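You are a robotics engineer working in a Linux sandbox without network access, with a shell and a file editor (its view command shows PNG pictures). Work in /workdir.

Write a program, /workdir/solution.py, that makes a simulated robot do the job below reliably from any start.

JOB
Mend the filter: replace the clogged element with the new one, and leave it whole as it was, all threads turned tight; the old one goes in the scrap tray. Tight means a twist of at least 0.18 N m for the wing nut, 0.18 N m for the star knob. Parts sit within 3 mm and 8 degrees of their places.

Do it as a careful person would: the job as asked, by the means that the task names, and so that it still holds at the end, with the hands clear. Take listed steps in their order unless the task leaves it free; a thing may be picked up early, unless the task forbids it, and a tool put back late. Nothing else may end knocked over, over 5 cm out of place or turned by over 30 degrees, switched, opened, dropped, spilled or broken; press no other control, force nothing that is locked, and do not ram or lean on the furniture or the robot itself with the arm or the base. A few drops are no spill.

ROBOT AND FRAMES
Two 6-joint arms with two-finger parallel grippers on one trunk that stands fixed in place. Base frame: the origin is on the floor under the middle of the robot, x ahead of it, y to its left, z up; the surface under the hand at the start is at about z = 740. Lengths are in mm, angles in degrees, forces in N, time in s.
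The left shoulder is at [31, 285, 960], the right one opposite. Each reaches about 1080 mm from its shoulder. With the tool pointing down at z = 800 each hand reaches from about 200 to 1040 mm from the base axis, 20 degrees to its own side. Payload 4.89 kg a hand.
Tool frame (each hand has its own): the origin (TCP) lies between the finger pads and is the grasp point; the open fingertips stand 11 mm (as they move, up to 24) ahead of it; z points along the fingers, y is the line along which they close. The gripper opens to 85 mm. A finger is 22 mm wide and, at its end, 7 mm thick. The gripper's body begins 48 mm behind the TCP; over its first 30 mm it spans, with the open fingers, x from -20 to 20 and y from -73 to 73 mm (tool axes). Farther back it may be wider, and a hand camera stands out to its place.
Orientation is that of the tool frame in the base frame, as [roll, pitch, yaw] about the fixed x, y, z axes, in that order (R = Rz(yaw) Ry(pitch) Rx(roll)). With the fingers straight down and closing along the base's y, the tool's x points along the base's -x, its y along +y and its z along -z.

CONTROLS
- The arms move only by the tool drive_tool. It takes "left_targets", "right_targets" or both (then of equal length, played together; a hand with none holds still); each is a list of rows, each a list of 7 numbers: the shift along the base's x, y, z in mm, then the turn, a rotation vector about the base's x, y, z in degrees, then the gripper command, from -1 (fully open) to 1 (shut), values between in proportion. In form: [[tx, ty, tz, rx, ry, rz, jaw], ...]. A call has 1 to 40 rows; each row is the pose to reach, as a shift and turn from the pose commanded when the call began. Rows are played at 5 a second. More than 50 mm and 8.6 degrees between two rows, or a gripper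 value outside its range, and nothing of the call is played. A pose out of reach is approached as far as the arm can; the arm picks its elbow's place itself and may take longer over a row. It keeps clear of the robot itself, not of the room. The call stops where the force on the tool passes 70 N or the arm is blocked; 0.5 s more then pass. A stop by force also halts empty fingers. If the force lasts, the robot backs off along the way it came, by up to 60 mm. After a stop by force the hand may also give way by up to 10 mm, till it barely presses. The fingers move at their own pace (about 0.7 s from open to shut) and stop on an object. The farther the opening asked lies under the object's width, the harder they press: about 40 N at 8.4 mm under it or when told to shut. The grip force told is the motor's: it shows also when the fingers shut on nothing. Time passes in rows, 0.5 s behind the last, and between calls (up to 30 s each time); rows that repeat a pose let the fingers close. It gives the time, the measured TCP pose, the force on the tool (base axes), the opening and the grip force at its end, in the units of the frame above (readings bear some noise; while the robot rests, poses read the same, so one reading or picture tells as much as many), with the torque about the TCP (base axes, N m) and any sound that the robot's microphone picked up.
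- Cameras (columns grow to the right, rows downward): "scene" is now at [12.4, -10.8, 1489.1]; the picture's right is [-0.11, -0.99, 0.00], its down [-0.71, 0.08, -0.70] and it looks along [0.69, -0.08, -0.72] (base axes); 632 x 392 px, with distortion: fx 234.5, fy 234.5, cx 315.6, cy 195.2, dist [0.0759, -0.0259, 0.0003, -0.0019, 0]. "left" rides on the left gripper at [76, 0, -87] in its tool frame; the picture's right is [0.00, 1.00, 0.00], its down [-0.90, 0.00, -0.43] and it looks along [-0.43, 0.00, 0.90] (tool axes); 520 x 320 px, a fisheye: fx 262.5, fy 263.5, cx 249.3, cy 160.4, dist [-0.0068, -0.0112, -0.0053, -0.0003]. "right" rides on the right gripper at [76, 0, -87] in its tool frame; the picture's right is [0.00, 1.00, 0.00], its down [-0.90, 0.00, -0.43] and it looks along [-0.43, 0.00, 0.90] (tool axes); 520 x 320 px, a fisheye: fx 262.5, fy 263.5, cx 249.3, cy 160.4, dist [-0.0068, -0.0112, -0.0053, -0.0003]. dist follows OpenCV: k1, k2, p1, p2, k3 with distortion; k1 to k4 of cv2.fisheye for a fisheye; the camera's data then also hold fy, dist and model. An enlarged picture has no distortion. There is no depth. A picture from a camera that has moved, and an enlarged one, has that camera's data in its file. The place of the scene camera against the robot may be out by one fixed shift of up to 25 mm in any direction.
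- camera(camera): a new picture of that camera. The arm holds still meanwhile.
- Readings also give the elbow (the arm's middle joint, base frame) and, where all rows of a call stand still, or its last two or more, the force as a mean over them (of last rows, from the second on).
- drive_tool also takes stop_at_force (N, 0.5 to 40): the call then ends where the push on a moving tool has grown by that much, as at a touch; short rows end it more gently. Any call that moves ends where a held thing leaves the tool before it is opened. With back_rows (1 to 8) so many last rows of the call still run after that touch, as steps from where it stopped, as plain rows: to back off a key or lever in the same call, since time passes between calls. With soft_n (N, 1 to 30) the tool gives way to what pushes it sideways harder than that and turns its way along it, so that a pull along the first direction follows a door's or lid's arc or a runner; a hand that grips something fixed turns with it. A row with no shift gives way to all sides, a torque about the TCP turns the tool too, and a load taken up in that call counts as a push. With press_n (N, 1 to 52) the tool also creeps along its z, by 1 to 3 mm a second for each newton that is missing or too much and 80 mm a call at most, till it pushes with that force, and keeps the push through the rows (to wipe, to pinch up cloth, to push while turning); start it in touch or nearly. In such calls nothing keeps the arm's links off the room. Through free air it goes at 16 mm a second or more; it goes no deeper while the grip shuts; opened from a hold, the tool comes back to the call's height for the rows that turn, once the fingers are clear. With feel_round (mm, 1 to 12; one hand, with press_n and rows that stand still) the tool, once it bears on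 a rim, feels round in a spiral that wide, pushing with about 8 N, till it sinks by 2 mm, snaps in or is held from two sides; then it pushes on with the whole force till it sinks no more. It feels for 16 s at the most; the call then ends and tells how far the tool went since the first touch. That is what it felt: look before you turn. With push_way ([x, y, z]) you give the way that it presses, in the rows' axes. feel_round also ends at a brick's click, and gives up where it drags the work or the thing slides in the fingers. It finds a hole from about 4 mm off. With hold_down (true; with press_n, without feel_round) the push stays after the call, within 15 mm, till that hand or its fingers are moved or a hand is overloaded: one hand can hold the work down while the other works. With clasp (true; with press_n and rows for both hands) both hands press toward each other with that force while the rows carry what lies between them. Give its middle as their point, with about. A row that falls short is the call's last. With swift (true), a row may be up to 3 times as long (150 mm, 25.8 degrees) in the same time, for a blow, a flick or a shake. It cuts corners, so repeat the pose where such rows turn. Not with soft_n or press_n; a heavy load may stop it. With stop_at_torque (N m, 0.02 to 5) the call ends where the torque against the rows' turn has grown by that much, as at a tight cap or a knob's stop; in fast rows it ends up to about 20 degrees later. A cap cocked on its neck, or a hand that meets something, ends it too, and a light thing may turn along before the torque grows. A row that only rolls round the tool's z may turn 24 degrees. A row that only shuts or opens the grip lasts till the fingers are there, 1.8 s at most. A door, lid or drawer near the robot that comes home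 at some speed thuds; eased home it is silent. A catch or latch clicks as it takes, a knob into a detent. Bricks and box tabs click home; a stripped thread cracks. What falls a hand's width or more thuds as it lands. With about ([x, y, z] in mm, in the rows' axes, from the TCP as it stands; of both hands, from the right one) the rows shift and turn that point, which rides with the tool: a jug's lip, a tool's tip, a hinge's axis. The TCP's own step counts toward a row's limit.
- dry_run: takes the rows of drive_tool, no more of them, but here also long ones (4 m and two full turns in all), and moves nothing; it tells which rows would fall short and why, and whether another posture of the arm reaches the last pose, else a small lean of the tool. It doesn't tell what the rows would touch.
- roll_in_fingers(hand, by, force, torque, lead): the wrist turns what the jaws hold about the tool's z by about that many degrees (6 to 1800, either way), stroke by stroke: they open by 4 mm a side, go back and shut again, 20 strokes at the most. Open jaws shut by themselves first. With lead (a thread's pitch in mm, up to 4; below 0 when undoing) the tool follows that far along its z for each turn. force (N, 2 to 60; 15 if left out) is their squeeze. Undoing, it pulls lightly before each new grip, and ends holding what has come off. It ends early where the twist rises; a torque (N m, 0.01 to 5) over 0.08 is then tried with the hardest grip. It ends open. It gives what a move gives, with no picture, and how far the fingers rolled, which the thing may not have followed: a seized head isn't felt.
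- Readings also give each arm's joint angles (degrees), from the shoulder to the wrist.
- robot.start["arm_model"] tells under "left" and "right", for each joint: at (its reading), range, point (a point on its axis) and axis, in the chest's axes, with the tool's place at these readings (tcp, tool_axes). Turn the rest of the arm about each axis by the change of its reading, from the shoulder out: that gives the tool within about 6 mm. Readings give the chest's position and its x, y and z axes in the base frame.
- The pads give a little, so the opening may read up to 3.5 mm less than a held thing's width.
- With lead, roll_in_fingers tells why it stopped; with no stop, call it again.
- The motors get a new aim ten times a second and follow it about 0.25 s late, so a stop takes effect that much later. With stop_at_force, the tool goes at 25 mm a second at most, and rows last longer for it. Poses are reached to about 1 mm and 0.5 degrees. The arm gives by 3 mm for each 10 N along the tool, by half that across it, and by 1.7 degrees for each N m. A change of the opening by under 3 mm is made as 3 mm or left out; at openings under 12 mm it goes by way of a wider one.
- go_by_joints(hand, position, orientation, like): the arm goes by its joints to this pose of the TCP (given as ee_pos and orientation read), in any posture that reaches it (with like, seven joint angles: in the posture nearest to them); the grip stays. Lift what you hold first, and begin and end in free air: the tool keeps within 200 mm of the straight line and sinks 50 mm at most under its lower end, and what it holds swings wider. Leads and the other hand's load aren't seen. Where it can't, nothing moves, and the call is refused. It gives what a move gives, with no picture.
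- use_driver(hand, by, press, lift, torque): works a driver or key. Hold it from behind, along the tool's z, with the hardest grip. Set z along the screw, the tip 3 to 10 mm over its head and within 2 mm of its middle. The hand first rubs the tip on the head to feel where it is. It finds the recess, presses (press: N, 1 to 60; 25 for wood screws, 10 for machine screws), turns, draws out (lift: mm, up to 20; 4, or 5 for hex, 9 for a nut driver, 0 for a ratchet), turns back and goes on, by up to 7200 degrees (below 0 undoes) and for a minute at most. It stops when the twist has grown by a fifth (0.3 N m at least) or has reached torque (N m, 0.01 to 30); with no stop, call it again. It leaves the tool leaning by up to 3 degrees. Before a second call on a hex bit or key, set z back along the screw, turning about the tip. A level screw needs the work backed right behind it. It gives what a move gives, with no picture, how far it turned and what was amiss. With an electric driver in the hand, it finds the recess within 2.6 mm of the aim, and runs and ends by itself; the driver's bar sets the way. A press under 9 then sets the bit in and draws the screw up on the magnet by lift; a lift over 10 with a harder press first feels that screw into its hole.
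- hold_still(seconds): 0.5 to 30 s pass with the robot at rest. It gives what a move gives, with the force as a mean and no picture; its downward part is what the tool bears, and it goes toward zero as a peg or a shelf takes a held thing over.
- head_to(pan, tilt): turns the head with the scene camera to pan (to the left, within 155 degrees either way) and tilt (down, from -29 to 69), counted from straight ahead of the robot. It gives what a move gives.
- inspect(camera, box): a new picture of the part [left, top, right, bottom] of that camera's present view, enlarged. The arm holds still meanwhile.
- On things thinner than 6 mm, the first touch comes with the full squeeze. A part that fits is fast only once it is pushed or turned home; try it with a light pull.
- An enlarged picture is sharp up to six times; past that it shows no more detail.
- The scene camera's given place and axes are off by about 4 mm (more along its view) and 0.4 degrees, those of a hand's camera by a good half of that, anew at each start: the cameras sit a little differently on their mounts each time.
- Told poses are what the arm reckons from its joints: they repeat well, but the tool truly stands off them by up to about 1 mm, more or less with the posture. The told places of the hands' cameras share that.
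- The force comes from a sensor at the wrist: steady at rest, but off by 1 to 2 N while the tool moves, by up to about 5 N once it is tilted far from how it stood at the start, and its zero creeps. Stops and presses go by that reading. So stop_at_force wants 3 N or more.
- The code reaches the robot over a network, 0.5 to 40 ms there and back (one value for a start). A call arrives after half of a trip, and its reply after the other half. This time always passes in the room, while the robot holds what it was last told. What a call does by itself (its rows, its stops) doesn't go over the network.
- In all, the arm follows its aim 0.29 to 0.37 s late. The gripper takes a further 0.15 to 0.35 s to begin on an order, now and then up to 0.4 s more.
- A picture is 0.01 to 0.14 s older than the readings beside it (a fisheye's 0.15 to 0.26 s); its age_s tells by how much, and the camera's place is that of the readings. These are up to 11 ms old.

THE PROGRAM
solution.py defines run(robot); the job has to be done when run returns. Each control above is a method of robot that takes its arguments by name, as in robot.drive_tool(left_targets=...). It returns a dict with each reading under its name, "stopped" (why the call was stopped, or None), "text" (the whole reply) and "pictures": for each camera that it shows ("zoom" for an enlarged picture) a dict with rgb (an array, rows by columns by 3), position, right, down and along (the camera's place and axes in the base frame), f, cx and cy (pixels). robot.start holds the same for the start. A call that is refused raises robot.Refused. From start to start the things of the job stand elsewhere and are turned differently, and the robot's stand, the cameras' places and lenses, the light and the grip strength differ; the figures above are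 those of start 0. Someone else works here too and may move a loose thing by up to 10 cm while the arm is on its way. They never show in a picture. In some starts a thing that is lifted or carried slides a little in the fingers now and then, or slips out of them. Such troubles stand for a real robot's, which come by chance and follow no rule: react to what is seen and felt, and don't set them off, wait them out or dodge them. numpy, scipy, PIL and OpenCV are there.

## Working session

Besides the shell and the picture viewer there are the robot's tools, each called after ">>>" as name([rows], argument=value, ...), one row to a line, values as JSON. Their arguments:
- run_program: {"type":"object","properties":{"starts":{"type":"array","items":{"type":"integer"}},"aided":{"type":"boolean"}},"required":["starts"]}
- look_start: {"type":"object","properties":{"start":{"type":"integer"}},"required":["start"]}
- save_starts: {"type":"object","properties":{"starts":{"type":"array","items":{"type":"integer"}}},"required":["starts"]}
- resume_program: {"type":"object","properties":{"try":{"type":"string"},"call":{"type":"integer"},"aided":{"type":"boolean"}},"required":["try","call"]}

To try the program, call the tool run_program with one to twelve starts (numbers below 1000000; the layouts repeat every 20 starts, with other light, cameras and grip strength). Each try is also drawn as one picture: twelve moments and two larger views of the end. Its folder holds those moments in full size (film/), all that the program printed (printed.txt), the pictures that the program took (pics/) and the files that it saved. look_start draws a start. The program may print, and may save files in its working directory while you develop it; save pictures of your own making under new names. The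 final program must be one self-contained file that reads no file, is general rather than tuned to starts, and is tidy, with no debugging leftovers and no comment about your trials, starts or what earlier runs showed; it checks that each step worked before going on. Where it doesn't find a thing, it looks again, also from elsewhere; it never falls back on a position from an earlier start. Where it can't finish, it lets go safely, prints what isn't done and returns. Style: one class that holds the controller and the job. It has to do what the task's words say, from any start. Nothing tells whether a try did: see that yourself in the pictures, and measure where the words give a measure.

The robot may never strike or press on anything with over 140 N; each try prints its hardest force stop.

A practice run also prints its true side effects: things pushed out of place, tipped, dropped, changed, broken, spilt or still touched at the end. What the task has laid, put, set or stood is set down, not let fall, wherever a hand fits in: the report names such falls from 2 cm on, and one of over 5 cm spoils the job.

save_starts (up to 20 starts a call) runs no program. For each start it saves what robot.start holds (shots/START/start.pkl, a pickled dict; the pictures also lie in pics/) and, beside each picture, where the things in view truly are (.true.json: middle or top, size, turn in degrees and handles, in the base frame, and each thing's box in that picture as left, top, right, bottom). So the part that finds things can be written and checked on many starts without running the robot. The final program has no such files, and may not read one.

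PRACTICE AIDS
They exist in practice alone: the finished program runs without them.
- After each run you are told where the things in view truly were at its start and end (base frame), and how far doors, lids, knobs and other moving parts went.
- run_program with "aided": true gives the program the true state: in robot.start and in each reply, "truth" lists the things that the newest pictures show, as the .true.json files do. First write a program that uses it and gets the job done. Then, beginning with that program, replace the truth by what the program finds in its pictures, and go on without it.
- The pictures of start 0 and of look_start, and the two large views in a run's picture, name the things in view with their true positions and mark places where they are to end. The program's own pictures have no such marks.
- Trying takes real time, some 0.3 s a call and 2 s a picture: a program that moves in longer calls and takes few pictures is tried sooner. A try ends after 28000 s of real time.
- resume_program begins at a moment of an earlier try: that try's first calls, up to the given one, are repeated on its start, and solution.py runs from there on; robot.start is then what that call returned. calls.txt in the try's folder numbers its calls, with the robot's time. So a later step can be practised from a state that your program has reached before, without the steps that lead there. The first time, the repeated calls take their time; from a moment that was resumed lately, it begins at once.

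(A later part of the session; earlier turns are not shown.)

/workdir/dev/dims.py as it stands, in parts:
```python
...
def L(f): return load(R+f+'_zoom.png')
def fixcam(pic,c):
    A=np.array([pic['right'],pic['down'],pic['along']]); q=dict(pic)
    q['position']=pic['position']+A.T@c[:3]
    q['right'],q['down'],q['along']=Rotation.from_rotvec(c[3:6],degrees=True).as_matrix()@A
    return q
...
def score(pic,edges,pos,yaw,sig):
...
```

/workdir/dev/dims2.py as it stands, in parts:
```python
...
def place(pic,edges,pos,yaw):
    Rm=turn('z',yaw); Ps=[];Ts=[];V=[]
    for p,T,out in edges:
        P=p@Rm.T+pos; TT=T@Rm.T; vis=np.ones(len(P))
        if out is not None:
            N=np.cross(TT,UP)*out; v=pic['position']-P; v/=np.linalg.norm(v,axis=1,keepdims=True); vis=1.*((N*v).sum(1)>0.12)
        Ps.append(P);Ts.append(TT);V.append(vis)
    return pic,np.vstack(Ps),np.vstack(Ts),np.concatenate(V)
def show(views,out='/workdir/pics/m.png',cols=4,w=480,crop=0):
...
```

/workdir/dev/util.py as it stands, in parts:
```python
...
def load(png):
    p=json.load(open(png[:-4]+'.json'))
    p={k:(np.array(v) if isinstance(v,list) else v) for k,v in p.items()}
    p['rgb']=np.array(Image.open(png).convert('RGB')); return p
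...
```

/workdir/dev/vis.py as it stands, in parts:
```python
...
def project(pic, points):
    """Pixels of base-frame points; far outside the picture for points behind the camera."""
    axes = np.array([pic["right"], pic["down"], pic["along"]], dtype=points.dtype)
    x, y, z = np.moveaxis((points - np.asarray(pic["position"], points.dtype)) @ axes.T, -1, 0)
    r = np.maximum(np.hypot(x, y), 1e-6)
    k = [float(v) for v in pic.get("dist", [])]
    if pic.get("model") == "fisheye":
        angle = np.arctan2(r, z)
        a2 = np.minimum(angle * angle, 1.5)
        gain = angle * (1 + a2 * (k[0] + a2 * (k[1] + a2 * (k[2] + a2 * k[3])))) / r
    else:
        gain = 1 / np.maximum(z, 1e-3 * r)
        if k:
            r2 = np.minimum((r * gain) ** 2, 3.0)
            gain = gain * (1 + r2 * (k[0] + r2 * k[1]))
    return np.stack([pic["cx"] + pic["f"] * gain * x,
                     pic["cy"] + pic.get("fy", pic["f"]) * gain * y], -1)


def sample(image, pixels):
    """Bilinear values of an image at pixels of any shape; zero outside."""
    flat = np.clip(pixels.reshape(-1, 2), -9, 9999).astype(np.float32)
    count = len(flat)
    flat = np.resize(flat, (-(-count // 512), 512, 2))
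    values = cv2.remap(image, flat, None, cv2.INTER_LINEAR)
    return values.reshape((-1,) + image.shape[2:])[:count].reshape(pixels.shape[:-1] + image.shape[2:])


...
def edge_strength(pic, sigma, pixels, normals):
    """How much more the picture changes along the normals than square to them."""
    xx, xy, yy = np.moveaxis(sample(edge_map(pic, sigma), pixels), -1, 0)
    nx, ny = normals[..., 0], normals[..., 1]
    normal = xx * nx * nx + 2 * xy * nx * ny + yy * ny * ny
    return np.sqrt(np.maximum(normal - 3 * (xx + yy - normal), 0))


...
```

View /workdir/pics/m.png

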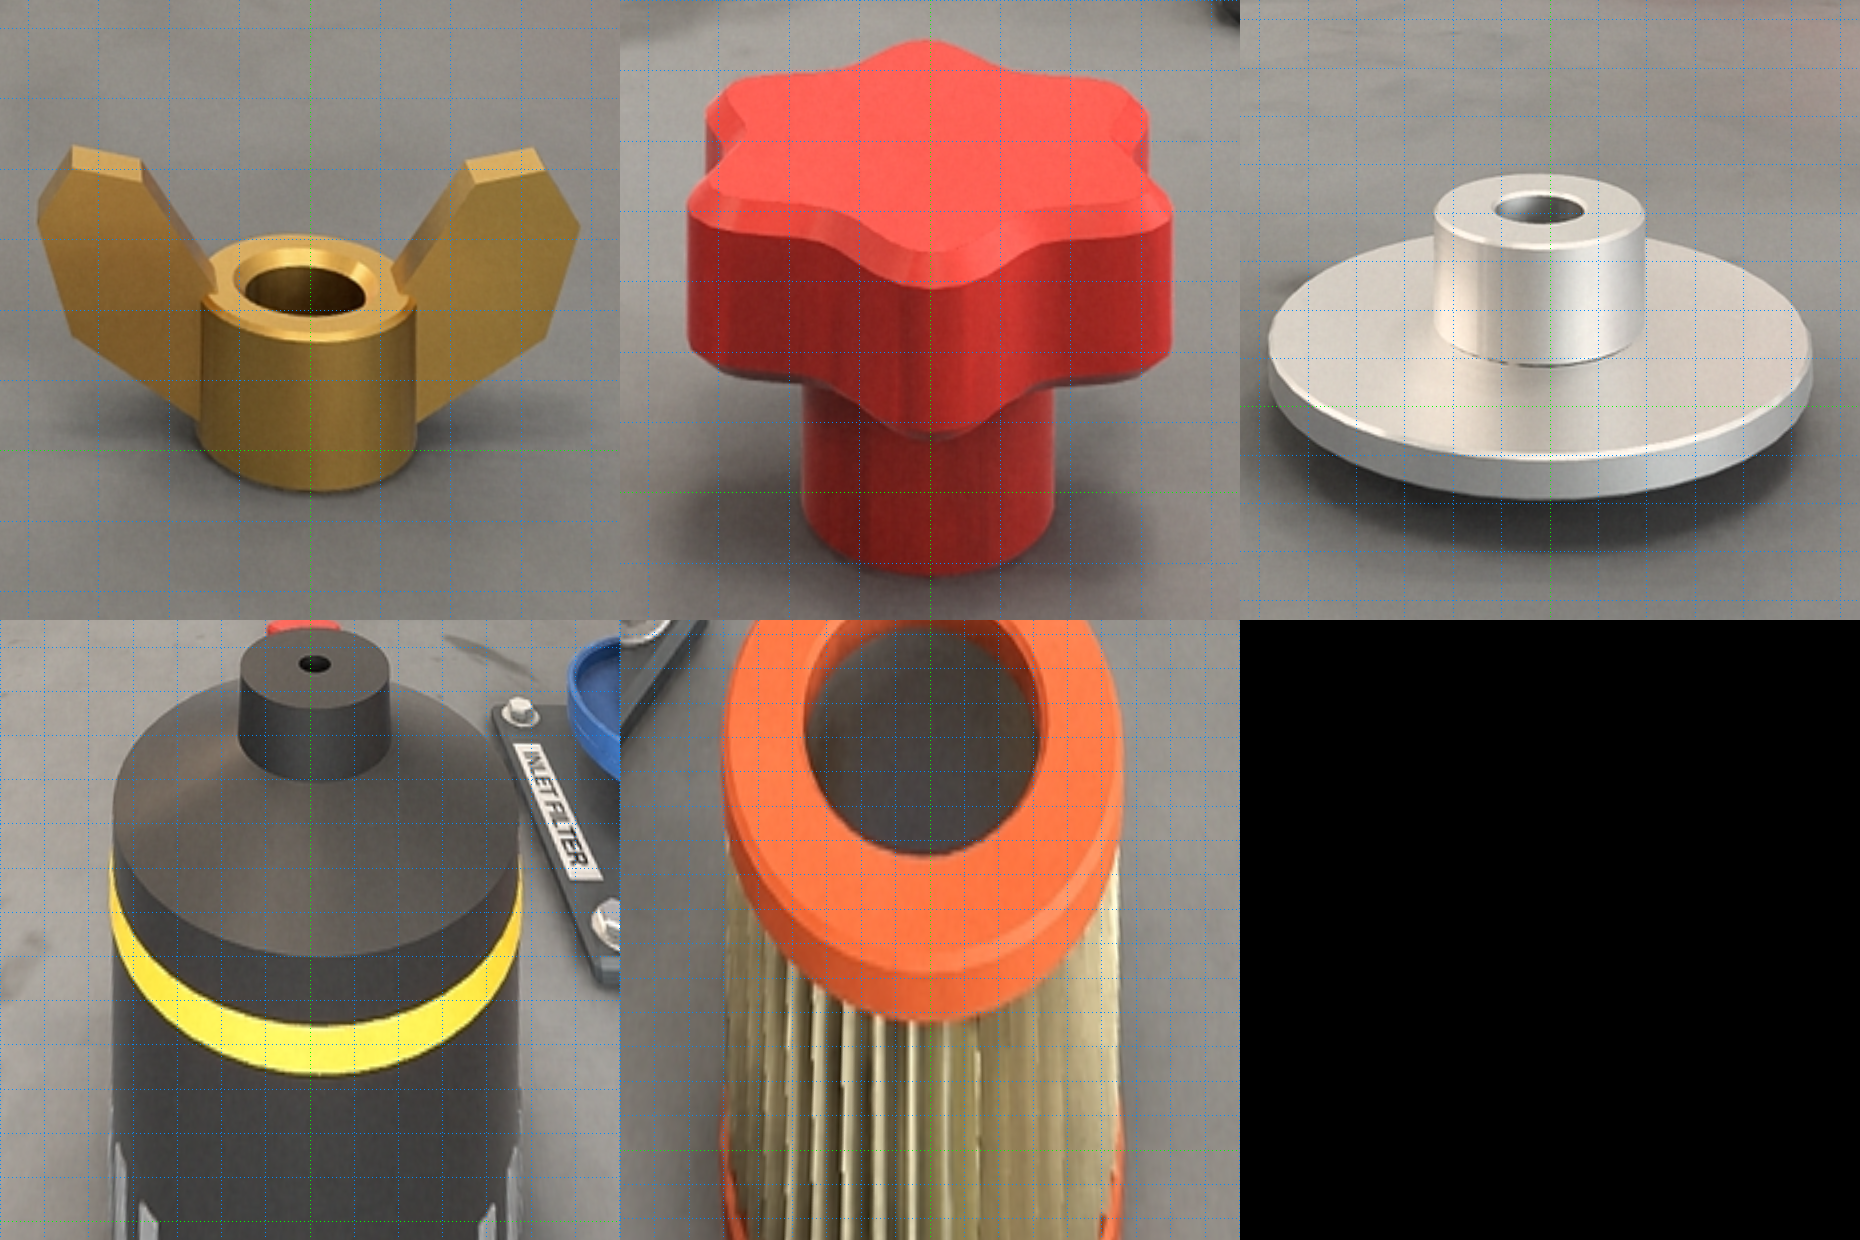

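```bash
cd /workdir && grep -h "STOP\|stopped in" runs/0*/printed.txt | sed 's/.*stopped in row [0-9]*//' | cut -c1-220 | sort | uniq -c | sort -rn | head; mkdir -p src && cat > src/a_vision.py <<'EOF'
"""Mend the filter: take it apart, scrap the clogged element, fit the new one and screw it together.

Lengths are in mm and angles in degrees. A pose is a 4 x 4 matrix in the base frame; a part's origin is
the middle of its foot. An aim is a tool pose as (x, y, z, yaw, lean): at yaw and lean 0 the fingers
point down with the camera on the robot's side, and a lean tips the hand's body away from its camera.
"""

import itertools
import math
from types import SimpleNamespace

import cv2
import numpy as np
from scipy.optimize import least_squares
from scipy.spatial import cKDTree
from scipy.spatial.transform import Rotation

UP = np.array([0.0, 0.0, 1.0])
TIP = 24.0  # the fingertips, ahead of the TCP


# ---------------------------------------------------------------- poses

def turn(axes, degrees):
    return Rotation.from_euler(axes, degrees, degrees=True).as_matrix()


def pose_of(position, rotation=np.eye(3)):
    pose = np.zeros(np.broadcast_shapes(np.shape(position)[:-1], rotation.shape[:-2]) + (4, 4))
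    pose[..., :3, :3], pose[..., :3, 3], pose[..., 3, 3] = rotation, position, 1
    return pose


def placed(pose, points):
    """Points of a thing's own frame, for one pose of it or for each of many."""
    origin = pose[:3, 3] if pose.ndim == 2 else pose[:, None, :3, 3]
    return points @ np.swapaxes(pose[..., :3, :3], -1, -2) + origin


def tool_pose(aim):
    aim = np.asarray(aim, float)
    return pose_of(aim[..., :3], turn("yz", aim[..., [4, 3]]) * [-1, 1, -1])


def raised(aim, by):
    return aim + np.array([0, 0, by, 0, 0])


def wrap(angle, period=360):
    return (angle + period / 2) % period - period / 2


def heading(pose):
    return math.degrees(math.atan2(-pose[0, 1], pose[1, 1]))


def apart(a, b):
    return math.dist(a[:2], b[:2])


def ring(radius, z, count):
    angle = np.linspace(0, 2 * np.pi, count, endpoint=False)
    return np.stack([radius * np.cos(angle), radius * np.sin(angle), np.full(count, float(z))], -1)


def grid(centre, reach, step):
    offsets = np.arange(-reach, reach + 1e-6, step)
    return np.stack(np.meshgrid(offsets, offsets, [0.0], indexing="ij"), -1)[:, :, 0] + centre


# ---------------------------------------------------------------- shapes

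def edges_along(corners, spacing):
    """Pairs of close points along a line of straight edges: a point, and which way the edge runs."""
    pairs = []
    for a, b in zip(np.array(corners[:-1], float), np.array(corners[1:], float)):
        length = np.linalg.norm(b - a)
        count = max(1, round(length / spacing))
        points = a + np.outer((np.arange(count) + 0.5) / count, b - a)
        pairs.append(np.stack([points, points + 0.2 * (b - a) / length], 1))
    return np.concatenate(pairs)


def lobe_depth(points, lobes):
    """How far a star's six lobes stand out from its mean radius at these points."""
    x, y, z = np.moveaxis(points, -1, 0)
    return lobes * np.cos(6 * np.arctan2(y, x)) * (np.hypot(x, y) > 11)


def section_image(corners):
    """A shape's section, drawn a little thin at ten pixels to the millimetre."""
    image = cv2.fillPoly(np.zeros((1300, 500), np.uint8), [np.int32(np.array(corners) * 10 + 5)], 1)
    return cv2.erode(image, np.ones((3, 3), np.uint8))


def turned_shape(profile, rims, lobes=0.0, wing=None):
    """A part turned from a profile of (radius, height), with the rims on it that show as edges."""
    radius, height = np.max(profile + (wing or []), 0) + [lobes, 0]
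    edges = []
    for r, z in rims:
        points = ring(r, z, round(8 * math.sqrt(r) * (1.5 if lobes else 1)))
        pairs = np.stack([points, points @ turn("z", 1).T], 1)
        edges.append(pairs + pairs * [1, 1, 0] * lobe_depth(pairs, lobes)[..., None] / r)
    for side in (-1, 1) if wing else ():
        edges += [edges_along([(side * r, y, z) for r, z in wing], 2.5) for y in (-2, 2)]
        edges += [edges_along([(side * r, -2, z), (side * r, 2, z)], 2) for r, z in wing[1:-1]]
    walls = [(a, b) for a, b in zip(profile, profile[1:]) if b[1] - a[1] > 5 and not (lobes and a[0] > 11)]
    skin = edges_along([(r, 0, z) for r, z in profile + (wing or [])], 12)[:, 0]
    cloud = np.concatenate([ring(r + lobes, z, 3 + int(r / 2)) for r, _, z in skin])
    return SimpleNamespace(edges=np.concatenate(edges), walls=walls, lobes=lobes, radius=radius, height=height,
                           body=section_image(profile), wing=section_image(wing) if wing else None,
                           middle=UP * height / 2, size=math.hypot(radius, height / 2), cloud=cloud)


def flat_shape(lines, faces, spacing):
    """A thing given by lines of straight edges, and by faces as (corner, side, other side)."""
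    cloud = np.concatenate([[np.add(corner, np.multiply(a, u) + np.multiply(b, v))
                             for u in np.linspace(0, 1, 2 + int(np.linalg.norm(a) / 14))
                             for v in np.linspace(0, 1, 2 + int(np.linalg.norm(b) / 14))]
                            for corner, a, b in faces])
    radius, height = np.hypot(cloud[:, 0], cloud[:, 1]).max(), cloud[:, 2].max()
    return SimpleNamespace(edges=np.concatenate([edges_along(line, spacing) for line in lines]), body=None,
                           radius=radius, height=height, middle=UP * height / 2,
                           size=math.hypot(radius, height / 2), cloud=cloud)


def inside(shape, points):
    def within(section, r):
        return section[np.clip(points[..., 2] * 10 + 5.5, 0, 1299).astype(int),
                       np.clip(r * 10 + 5.5, 0, 499).astype(int)] > 0

    solid = within(shape.body, np.hypot(points[..., 0], points[..., 1]) - lobe_depth(points, shape.lobes))
    if shape.wing is not None:
        solid |= within(shape.wing, abs(points[..., 0])) & (abs(points[..., 1]) < 1.85)
    return solid


def outline(shape, eye):
    """The edges and the sides of a shape that are seen from a point in its own frame."""
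    if shape.body is None:
        return shape.edges
    edges = [shape.edges]
    for (r0, z0), (r1, z1) in shape.walls:
        cosine = (r0 + (r1 - r0) / (z1 - z0) * (eye[2] - z0)) / max(math.hypot(*eye[:2]), 1e-6)
        for side in (-1, 1) if abs(cosine) < 1 else ():
            way = turn("z", math.degrees(math.atan2(eye[1], eye[0]) + side * math.acos(cosine)))[:, 0]
            edges.append(edges_along([way * r0 + UP * z0, way * r1 + UP * z1], 3 + r0 / 8))
    edges = np.concatenate(edges)
    rays = eye - edges[:, 0]
    rays /= np.linalg.norm(rays, axis=1, keepdims=True)
    steps = np.geomspace(0.8, 2 * shape.size, 50)
    return edges[~inside(shape, edges[:, :1] + steps[:, None] * rays[:, None]).any(1)]


# ---------------------------------------------------------------- pictures

def project(pic, points):
    """Pixels of base-frame points; far outside the picture for points behind the camera."""
    axes = np.array([pic["right"], pic["down"], pic["along"]], np.float32)
    x, y, z = np.moveaxis((points - pic["position"]).astype(np.float32) @ axes.T, -1, 0)
    r = np.maximum(np.hypot(x, y), 1e-6)
    k = [float(v) for v in pic.get("dist", [])]
    if pic.get("model") == "fisheye":
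        angle = np.arctan2(r, z)
        a2 = np.minimum(angle * angle, 1.5)
        gain = angle * (1 + a2 * (k[0] + a2 * (k[1] + a2 * (k[2] + a2 * k[3])))) / r
    else:
        gain = 1 / np.maximum(z, 1e-3 * r)
        if k:
            r2 = np.minimum((r * gain) ** 2, 3.0)
            gain = gain * (1 + r2 * (k[0] + r2 * k[1]))
    return np.stack([pic["cx"] + pic["f"] * gain * x, pic["cy"] + pic.get("fy", pic["f"]) * gain * y], -1)


def sample(image, pixels):
    """Bilinear values of an image at pixels of any shape; zero outside."""
    flat = np.clip(pixels.reshape(-1, 2), -9, 9999).astype(np.float32)
    count = len(flat)
    values = cv2.remap(image, np.resize(flat, (-(-count // 512), 512, 2)), None, cv2.INTER_LINEAR)
    return values.reshape((-1,) + image.shape[2:])[:count].reshape(pixels.shape[:-1] + image.shape[2:])


def in_view(pic, points):
    """Whether points lie in the picture and clear of the fingers of the hand that took it."""
    pixels = project(pic, points)
    seen = ((pixels > 2) & (pixels < np.array(pic["rgb"].shape[1::-1]) - 3)).all(-1)
    if "tool" in pic:
        to_tool = np.linalg.inv(pic["tool"])
        eye = placed(to_tool, pic["position"])
        rays = placed(to_tool, points) - eye
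        length = np.linalg.norm(rays, axis=-1, keepdims=True)
        steps = np.arange(60, 180, 3.0)
        x, y, z = np.moveaxis(eye + (rays / length)[..., None, :] * steps[:, None], -1, 0)
        depth = abs(y) - pic["opening"] / 2
        finger = (abs(x) < np.where(z < -18, 20, 12)) & (z < TIP) & (depth < 10 + TIP - z)
        seen &= ~(finger & ((depth > 0.3) | (z < -45)) & (steps < length - 1)).any(-1)
    return seen


def edge_strength(pic, blur, pixels, normals):
    """How much more the picture changes along the normals than square to them."""
    if ("edges", blur) not in pic:
        level = cv2.GaussianBlur(np.sqrt(pic["rgb"].astype(np.float32) / 255 + 0.02), (0, 0), blur)
        gx = cv2.Sobel(level, cv2.CV_32F, 1, 0, scale=blur / 8)
        gy = cv2.Sobel(level, cv2.CV_32F, 0, 1, scale=blur / 8)
        pic["edges", blur] = np.dstack([(gx * gx).mean(2), (gx * gy).mean(2), (gy * gy).mean(2)])
    xx, xy, yy = np.moveaxis(sample(pic["edges", blur], pixels), -1, 0)
    nx, ny = normals[..., 0], normals[..., 1]
    normal = xx * nx * nx + 2 * xy * nx * ny + yy * ny * ny
    return np.sqrt(np.maximum(normal - 3 * (xx + yy - normal), 0))


def across(pic, edges):
    """Pixels of edge points, and the edges' unit normals in the picture."""
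    pixels = project(pic, edges)
    along = pixels[..., 1, :] - pixels[..., 0, :]
    along /= np.maximum(np.hypot(along[..., :1], along[..., 1:]), 1e-9)
    return pixels[..., 0, :], along[..., ::-1] * np.float32([-1, 1])


def edge_score(pic, blur, edges):
    """From 0 to 1: how well the picture shows these edges."""
    strength = edge_strength(pic, blur, *across(pic, edges))
    return (strength / (strength + 0.012)).mean(-1)


def nearest_edges(pic, pixels, normals, reach):
    """How far along each normal the next edge of the picture lies, and how clear it is."""
    offsets = np.arange(-reach, reach + 0.1, 0.5)
    strength = edge_strength(pic, 1.2, pixels[:, None] + offsets[:, None] * normals[:, None], normals[:, None])
    before, here, after = strength[:, :-2], strength[:, 1:-1], strength[:, 2:]
    clear = here / (here + 0.012) * (here >= before) * (here > after) * np.exp(-(offsets[1:-1] / reach) ** 2)
    peak = offsets[1:-1] + np.clip(0.25 * (before - after) / np.minimum(before - 2 * here + after, -1e-9), -0.3, 0.3)
    best = np.arange(len(pixels)), clear.argmax(1)
    return peak[best], clear[best]


def seen_edges(pic, shape, pose):
    edges = outline(shape, placed(np.linalg.inv(pose), pic["position"]))
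    return edges[in_view(pic, placed(pose, edges[:, 0]))]


def nudged(shape, pose, axes, change):
    """Poses shifted along the axes, and turned about them through the shape's middle."""
    middle = placed(pose, shape.middle)
    rotation = Rotation.from_rotvec(change[..., 3:] @ axes.T, degrees=True).as_matrix()
    return pose_of(middle + change[..., :3] @ axes.T + rotation @ (pose[:3, 3] - middle), rotation @ pose[:3, :3])


def rough_fit(pic, shape, guess, spread, axes):
    """Breeds poses round a guess in ever sharper views; gives the best with its score."""
    edges = seen_edges(pic, shape, guess)
    if len(edges) < 20:
        return guess, 0.0
    points = edges[np.linspace(0, len(edges) - 1, min(len(edges), 110)).astype(int)].reshape(-1, 3)
    size = pic["f"] * shape.size / np.linalg.norm(placed(guess, shape.middle) - pic["position"])
    rng = np.random.default_rng(0)
    crowd = rng.uniform(-1, 1, (1500, 6)) * spread * np.sqrt(rng.random((1500, 1)))
    for blur in np.repeat(np.maximum(1.2, np.round(size / np.array([18, 30, 50, 90]))), 2):
        poses = nudged(shape, guess, axes, crowd)
        scores = edge_score(pic, blur, placed(poses, points).reshape(len(crowd), -1, 2, 3))
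        order = np.argsort(-scores)[:30]
        a, b, c = crowd[order][rng.integers(30, size=(3, 400))]
        brood = a + 0.5 * (b - c) + rng.normal(size=a.shape) * spread * blur / size
        crowd = np.vstack([crowd[order], np.clip(brood, -1.3 * spread, 1.3 * spread)])
    return poses[order[0]], scores[order[0]]


def fine_fit(pic, shape, pose, spread, axes):
    """Draws a shape's edges onto the nearest ones of the picture; gives the pose and its score."""
    free = np.eye(6)[spread > 0]
    for reach in (5, 4, 3, 2):
        edges = seen_edges(pic, shape, pose)
        if len(edges) < 20:
            return pose, 0.0
        pixels, normals = across(pic, placed(pose, edges))
        offsets, clear = nearest_edges(pic, pixels, normals, reach)
        slopes = np.stack([((project(pic, placed(nudged(shape, pose, axes, 0.1 * way), edges[:, 0])) - pixels)
                            * normals).sum(1) / 0.1 for way in free], 1)
        change = np.zeros(len(free))
        for _ in range(5):
            weights = clear ** 2 / (1 + ((slopes @ change - offsets) / (reach / 4)) ** 2)
            change = np.linalg.solve((slopes.T * weights) @ slopes + np.diag(2 / (free @ spread) ** 2),
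                                     (slopes.T * weights) @ offsets)
        pose = nudged(shape, pose, axes, change @ free)
    return pose, edge_score(pic, 1.2, placed(pose, edges))


def fit(pic, shape, guesses, spread, axes=np.eye(3)):
    """The best pose of a shape near any of the guesses, and its score from 0 to 1.

    spread says how far it may be from them: three shifts along the axes and three turns about them.
    """
    spread = np.array(spread, float)
    rough = sorted((rough_fit(pic, shape, guess, spread, axes) for guess in guesses), key=lambda r: -r[1])
    return max((fine_fit(pic, shape, pose, spread, axes) for pose, _ in rough[:3]), key=lambda r: r[1])
EOF
cat > dev/dims5.py <<'EOF'
import sys,glob,time; sys.path.insert(0,'/workdir/dev'); sys.path.insert(0,'/workdir/src')
import dims2
from dims2 import L,fixcam,sheet,np,cv2
import a_vision as V
cam=np.load('/workdir/dev/cam0.npy'); B='014_start0/pics/'
def nut(d):
    r,h,c,rh,ch=d[:5]; w=[(r,d[5]),(d[6],d[7]),(d[8],d[9]),(d[10],20),(d[11],d[12]),(d[13],h)]
    return V.turned_shape([(rh,0),(r,0),(r,h-c),(r-c,h),(rh+ch,h),(rh,h-ch)],[(r,0),(r,h-c),(r-c,h),(rh+ch,h),(rh,h-ch)],wing=w)
def plate(d):
    R,z0,z1,r,rh,h=d
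    return V.turned_shape([(rh,0),(16.5,0),(16.5,z0),(R,z0),(R,z1),(r,z1),(r,h),(rh,h)],[(R,z0),(R,z1),(r,z1),(r,h),(rh,h)])
def hood(d):
    R,zs,r,zb,rh,b0,b1,h=d
    return V.turned_shape([(0,0),(R,0),(R,zs),(r,zb),(r,h),(rh,h),(0,h-10)],[(R,0),(R+.2,b0),(R+.2,b1),(R,zs),(r,zb),(r,h),(rh,h)])
def elem(d):
    R,c,t,r,h=d
    return V.turned_shape([(r,0),(R,0),(R,h-c),(R-c,h),(r,h)],[(R,0),(R,h-t),(R,h-c),(R-c,h),(r,h),(r,h-t)])
def knob(d):
    return V.turned_shape([(3.3,0),(d[0],0),(d[0],14),(15.5,14),(d[1],d[2]),(d[1],d[3]),(d[4],26),(0,26),(0,14),(3.3,14)],[(d[0],0),(d[1],d[2]),(d[1],d[3]),(d[4],26)],lobes=d[5])
jobs={'nut':(nut,[7.8,11,.6,4.3,.8,2.1,16.8,8,19.3,15.9,16.8,11.9,18.9,6.5],[B+'%d'%i for i in (118,122,127,131)],(520,60,740),-25),
'plate':(plate,[28,5,8.5,11,4.6,21],[B+'136',B+'140','007_start0/pics/096'],(420,100,740),0),
'hood':(hood,[45,96,17,110,3.5,76,84,126],[B+'144',B+'149',B+'153'],(470,-250,740),0),
'elem':(elem,[29,.8,5,17.5,64],[B+'157',B+'162','010_start0/pics/123'],(643,-268,740),0),
'knob':(knob,[9,16.5,15,24,14.75,1.92],['013_start0/pics/%d'%i for i in (107,111,136)]+[B+'113'],(471,-28.8,740),-1)}
views=[]
for name,(mk,d,fs,c,yaw) in jobs.items():
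    pics=[fixcam(L(f),cam) for f in fs]; sh=mk(d); poses=[]
    for p in pics:
        t=time.time(); P,s=V.fit(p,sh,[V.pose_of(c,V.turn('z',yaw))],[3,3,0,0,0,5*(name in('nut','knob'))]); poses.append(P)
        print(name,P[:3,3],round(V.heading(P),1),round(float(s),2),round(time.time()-t,2))
    d0=np.array(d,float); d=d0.copy(); T=np.zeros((len(pics),3))
    for reach in (8,6,5,4,3,3,2,2):
        sh=mk(list(d)); rows=[];rhs=[];W=[]
        shs=[mk(list(d+1e-2*e)) for e in np.eye(len(d))]
        for i,(p,P) in enumerate(zip(pics,poses)):
            eye=V.placed(np.linalg.inv(P),p['position']); vis=V.outline(sh,eye)
            m=V.cKDTree(vis[:,0]).query(sh.edges[:,0])[0]<1e-6
            E=V.placed(P,sh.edges[m])+T[i]; u,n=V.across(p,E); off,w=V.nearest_edges(p,u,n,reach)
            J=np.zeros((m.sum(),len(d)+3*len(pics)))
            for k,s2 in enumerate(shs):
                if len(s2.edges)==len(m): J[:,k]=((V.project(p,V.placed(P,s2.edges[m,0])+T[i])-u)*n).sum(1)/1e-2
            for k in range(3): J[:,len(d)+3*i+k]=((V.project(p,E[:,0]+.05*np.eye(3)[k])-u)*n).sum(1)/.05
            rows.append(J);rhs.append(off);W.append(w)
        J,o,w=np.vstack(rows),np.concatenate(rhs),np.concatenate(W); x=np.zeros(J.shape[1]); pr=np.r_[np.full(len(d),2.),np.tile([3,3,40.],len(pics))]
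        for _ in range(5):
            ww=w**2/(1+((J@x-o)/(reach/4))**2); x=np.linalg.solve((J.T*ww)@J+np.diag(pr),(J.T*ww)@o-pr*np.r_[d-d0,T.ravel()])
        d+=x[:len(d)]; T+=x[len(d):].reshape(-1,3)
    print(name,d,T.ravel()); sh=mk(list(d))
    for p,P,t in zip(pics,poses,T):
        P=P.copy(); P[:3,3]+=t; e=V.placed(P,V.seen_edges(p,sh,P)[:,0]); views.append((p,e,None,np.ones(len(e))))
dims2.show(views[:13],cols=5,w=390,crop=1)
EOF
time python3 dev/dims5.py
```

```text
      6  (right hand): the force on the tool changed by as much as was asked; the  []
      2  (right hand): the force on the tool changed by as much as was asked; the commanded pose now lies on the row's line, as far along as the tool got"]
      1  (right hand): the torque grew by the amount asked; the commanded pose is now the measured one
      1  (right hand): the torque grew by the amount asked; the commanded pose is []
      1  (right hand): the held thing left the tool; the commanded pose is now the measured one
      1  (right hand): the held thing left the tool; the commanded pose is now the []
      1  (right hand): the force on the tool changed by as much as was asked; the  ['stops so far: 3, the hardest at 85 N']
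      1  (right hand): the force on the tool changed by as much as was asked (hand []
nut [520.31  61.03 740.  ] -25.4 0.67 0.32
nut [520.61  60.77 740.  ] -25.1 0.68 0.3
nut [519.47  61.07 740.  ] -25.2 0.69 0.31
nut [519.97  60.13 740.  ] -25.6 0.67 0.3
nut [ 7.95 11.06  0.42  4.3   0.93  2.07 16.89  8.1  19.36 15.99 16.88 11.88 18.99  6.44] [ 0.04 -0.    0.02  0.01 -0.01  0.06  0.03 -0.01 -0.05  0.1   0.15 -0.08]
plate [420.78 101.29 740.  ] -0.0 0.69 0.3
plate [419.94 101.19 740.  ] -0.0 0.51 0.3
plate [420.53 101.34 740.  ] -0.0 0.74 0.29
plate [27.81  5.05  8.34 10.76  4.69 20.36] [-0.22 -0.   -0.07 -0.06 -0.03 -0.05  0.04 -0.05  0.08]
hood [ 470.56 -248.69  740.  ] -0.0 0.64 0.22
hood [ 470.03 -248.95  740.  ] -0.0 0.51 0.23
hood [ 471.   -249.07  740.  ] -0.0 0.52 0.26
hood [ 45.28  98.36  16.95 109.8    3.55  79.73  80.23 125.36] [ 0.21 -0.05  0.05  0.49  0.06 -0.01  0.06  0.41  0.04]
elem [ 643.76 -266.33  740.  ] -0.0 0.72 0.22
elem [ 642.63 -266.84  740.  ] -0.0 0.71 0.2
elem [ 643.54 -265.66  740.  ] -0.0 0.71 0.23
elem [28.75  0.    5.79 17.29 63.28] [ 0.06 -0.02  0.04  0.29  0.11  0.02  0.04 -0.49 -0.05]
knob [470.94 -28.75 740.  ] -1.0 0.64 0.36
knob [470.99 -28.72 740.  ] -0.9 0.68 0.36
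knob [470.92 -29.05 740.  ] -1.0 0.75 0.33
knob [470.97 -28.64 740.  ] -1.4 0.54 0.24
knob [ 8.55 16.43 15.4  24.4  14.66  1.91] [ 0.11  0.16  0.02 -0.16  0.11  0.01 -0.    0.01 -0.02 -0.47  0.   -0.16]
real	0m7.692s
user	0m7.323s
sys	0m0.417s
```

View /workdir/pics/m.png

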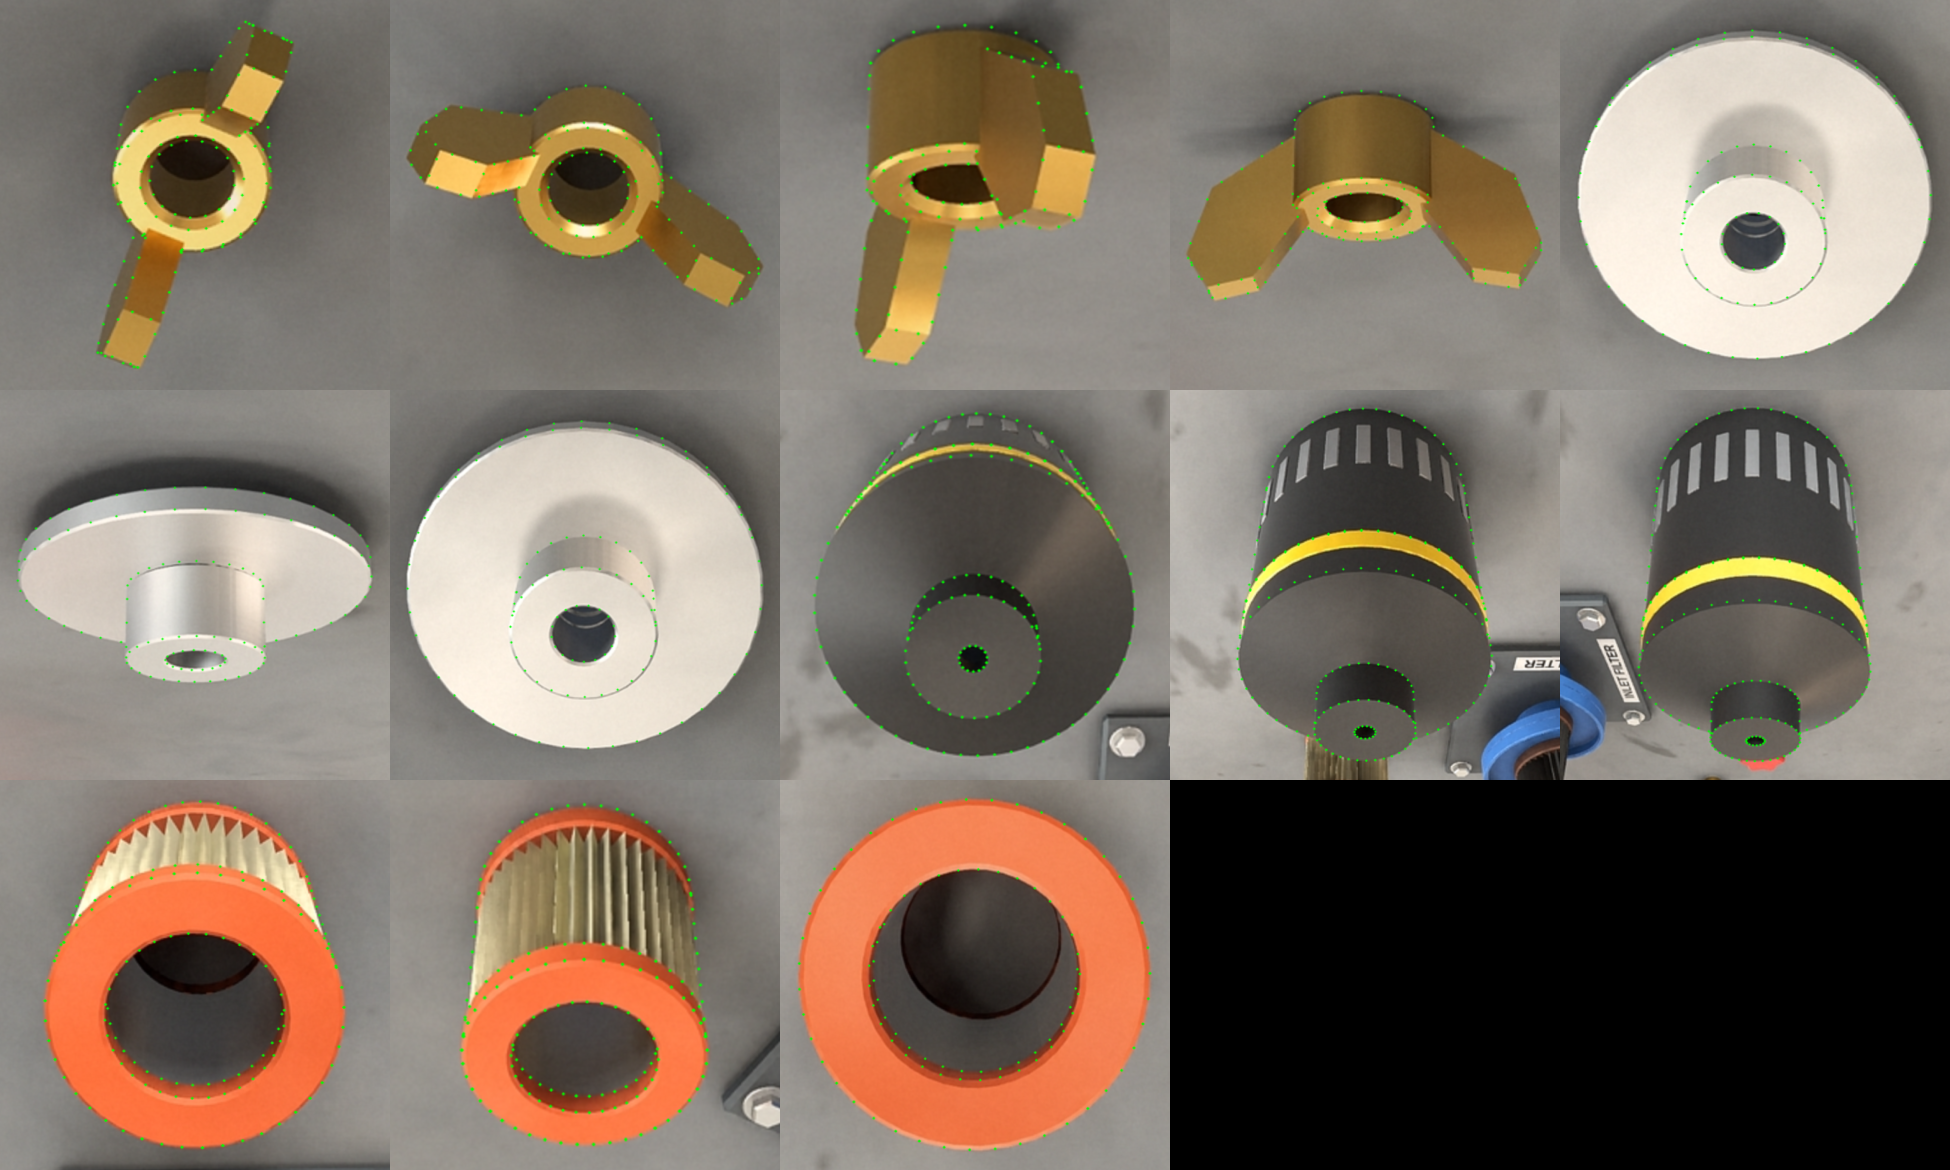

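```bash
cd /workdir && python3 - <<'EOF'
import re
s=open('dev/dims5.py').read()
s=s.replace("[45,96,17,110,3.5,76,84,126]","[45,100,17,110,3.5,80,88,126]")
s=s.replace("""    R,c,t,r,h=d
    return V.turned_shape([(r,0),(R,0),(R,h-c),(R-c,h),(r,h)],[(R,0),(R,h-t),(R,h-c),(R-c,h),(r,h),(r,h-t)])""","""    R,c,t,r,c2,t2=d; h=64
    return V.turned_shape([(r,0),(R,0),(R,h-c),(R-c,h),(r+c2,h),(r,h-c2)],[(R,c),(R,h-t),(R,h-c),(R-c,h),(r+c2,h),(r,h-c2),(r,h-t2)])""").replace("[29,.8,5,17.5,64]","[29,1,6,17.3,.8,3]")
s=s.replace("for reach in (8,6,5,4,3,3,2,2)","for reach in (4,3,3,2,2,2)").replace("views[:13],cols=5,w=390","views[7:13],cols=3,w=600")
open('dev/dims5.py','w').write(s)
EOF
python3 dev/dims5.py | grep -v "740\."
```

```text
nut [ 7.95 11.06  0.42  4.3   0.94  2.07 16.89  8.1  19.36 15.99 16.88 11.88 18.99  6.44] [ 0.05 -0.01  0.02  0.01 -0.01  0.06  0.03 -0.01 -0.05  0.1   0.15 -0.08]
plate [27.81  5.02  8.31 10.9   4.7  20.36] [-0.19  0.01 -0.06  0.    0.   -0.06  0.06 -0.04  0.08]
hood [ 44.65  99.86  16.89 110.26   3.55  79.8   88.28 125.77] [ 0.2   0.05  0.03 -0.25 -0.   -0.05 -0.02 -0.32 -0.02]
elem [28.83  1.05  6.71 17.32  1.02  1.13] [ 0.   -0.08  0.05  0.05 -0.    0.03  0.12  0.2  -0.07]
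knob [ 8.95 16.46 15.11 24.13 14.73  1.92] [ 0.03  0.06  0.01 -0.05  0.04  0.02 -0.   -0.   -0.03 -0.11 -0.01 -0.05]
```

View /workdir/pics/m.png

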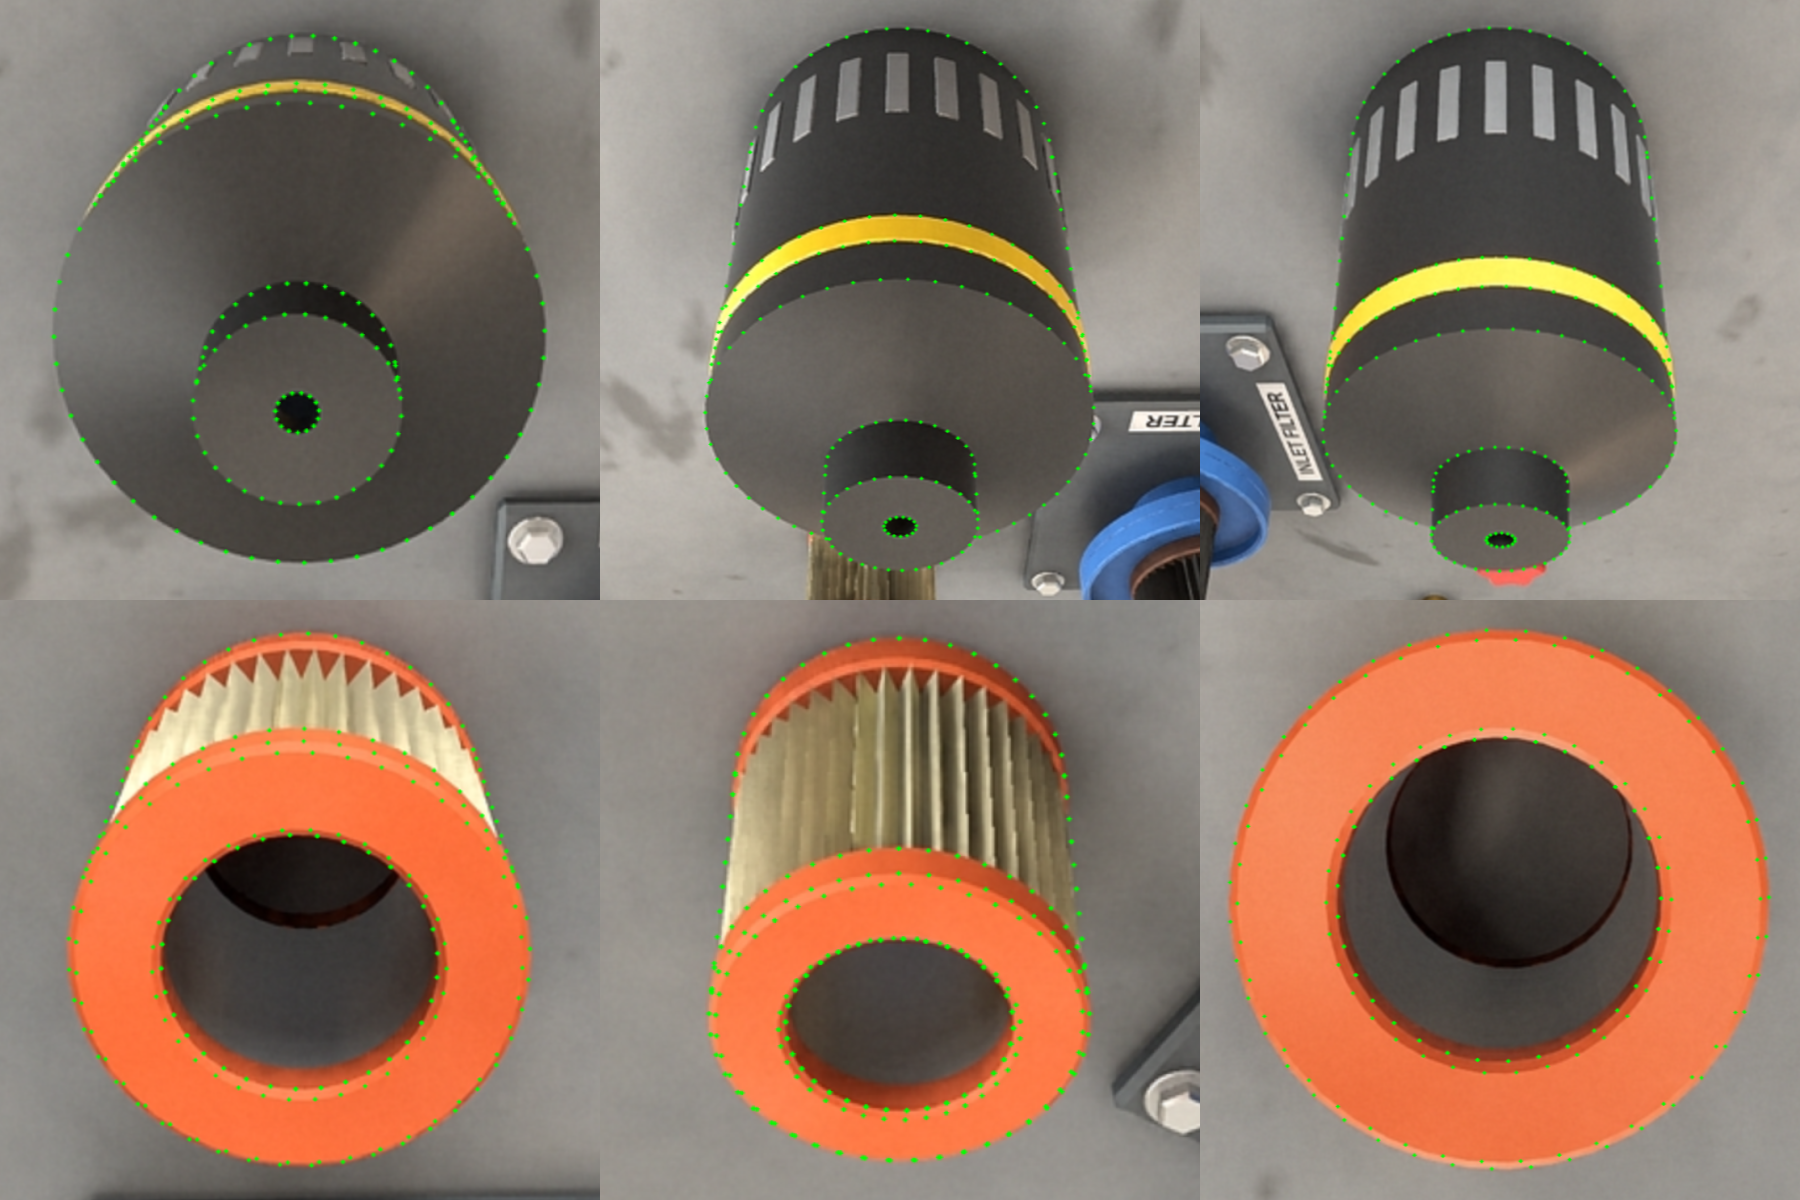

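```bash
cd /workdir && cat > src/b_things.py <<'EOF'


# ---------------------------------------------------------------- the things

KNOB = turned_shape(
    [(3.3, 0), (9, 0), (9, 14), (15.5, 14), (16.46, 15.1), (16.46, 24.1), (14.73, 26), (0, 26), (0, 14), (3.3, 14)],
    [(3.3, 0), (9, 0), (16.46, 15.1), (16.46, 24.1), (14.73, 26)], lobes=1.92)
HOOD = turned_shape(
    [(42, 0), (44.8, 0), (44.8, 100), (16.9, 110), (16.9, 126), (3.55, 126), (3.55, 107), (42, 97)],
    [(42, 0), (44.8, 0), (45, 80), (45, 88), (44.8, 100), (16.9, 110), (16.9, 126), (3.55, 126)])
NUT = turned_shape(
    [(4.3, 0), (7.95, 0), (7.95, 10.6), (7.55, 11), (5.2, 11), (4.3, 10.1)],
    [(4.3, 0), (7.95, 0), (7.95, 10.6), (7.55, 11), (5.2, 11), (4.3, 10.1)],
    wing=[(7.9, 2.1), (16.9, 8.1), (19.4, 16), (16.9, 20), (11.9, 19), (6.4, 11)])
PLATE = turned_shape(
    [(4.7, 0), (16.5, 0), (16.5, 5), (27.8, 5), (27.8, 8.3), (10.85, 8.3), (10.85, 20.4), (4.7, 20.4)],
    [(4.7, 0), (16.5, 0), (27.8, 5), (27.8, 8.3), (10.85, 8.3), (10.85, 20.4), (4.7, 20.4)])
ELEMENT = turned_shape(
    [(17.3, 0), (28.85, 0), (28.85, 63), (27.85, 64), (18.3, 64), (17.3, 63)],
    [(17.3, 0), (28.85, 1), (28.85, 57.3), (28.85, 63), (27.85, 64), (18.3, 64), (17.3, 63), (17.3, 58)])
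EOF
cat > dev/t2.py <<'EOF'
import sys,glob,time; sys.path.insert(0,'/workdir/dev')
import dims2
from dims2 import L,fixcam,sheet,np,cv2
G={}; exec(open('/workdir/src/a_vision.py').read()+open('/workdir/src/b_things.py').read(),G); V=type('V',(),G)
cam=np.load('/workdir/dev/cam0.npy')
M=V.pose_of([76,0,-87],np.array([[0,1,0],[-.9032,0,-.4292],[-.4292,0,.9032]]).T)
views=[]
for f,sh,g,w,lean,off in [('007_start0/pics/022',V.KNOB,31,32.5,0,0),('007_start0/pics/036',V.HOOD,135,34,0,0),('007_start0/pics/074',V.NUT,26,16,0,0),('007_start0/pics/090',V.PLATE,35,22,0,0),
   ('010_start0/pics/112',V.ELEMENT,63,58,25,8),('010_start0/pics/128',V.ELEMENT,63,58,25,8),('010_start0/pics/156',V.PLATE,35,22,0,0),('010_start0/pics/189',V.NUT,25.5,16,0,0),('011_start0/pics/293',V.KNOB,31,32.5,0,0),('010_start0/pics/205',V.NUT,25.5,16,0,0)]:
    p=dims2.load(dims2.R+f+'_right.png') if '293' in f else L(f)
    tool=V.pose_of(p['position'],np.array([p['right'],p['down'],p['along']]).T)@np.linalg.inv(M)
    p=fixcam(p,cam); p['tool']=tool; p['opening']=w
    hold=np.linalg.inv(V.tool_pose([off,0,g,0,lean])); t=time.time()
    P,s=V.fit(p,sh,[tool@hold@V.pose_of([0,0,0],V.turn('z',a)) for a in ((-20,0,20) if sh is V.NUT else (0,))],[10,1,10,1,12,12*(sh in (V.NUT,V.KNOB))],tool[:3,:3])
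    D=np.linalg.inv(tool@hold)@P
    print(f,D[:3,3],V.placed(D,V.UP*sh.height),V.Rotation.from_matrix(D[:3,:3]).as_rotvec(degrees=True),round(float(s),2),round(time.time()-t,2))
    e=V.placed(P,V.seen_edges(p,sh,P)[:,0]); views.append((p,e,None,np.ones(len(e))))
dims2.show(views,cols=5,w=390,crop=1)
EOF
python3 dev/t2.py
```

```text
Traceback (most recent call last):
  File "/workdir/dev/t2.py", line 14, in <module>
    P,s=V.fit(p,sh,[tool@hold@V.pose_of([0,0,0],V.turn('z',a)) for a in ((-20,0,20) if sh is V.NUT else (0,))],[10,1,10,1,12,12*(sh in (V.NUT,V.KNOB))],tool[:3,:3])
                                                                                                                                 ^^^^^^^^^^^^^^^^^^^^
ValueError: operands could not be broadcast together with shapes (196,2,3) (202,2,3) 
```

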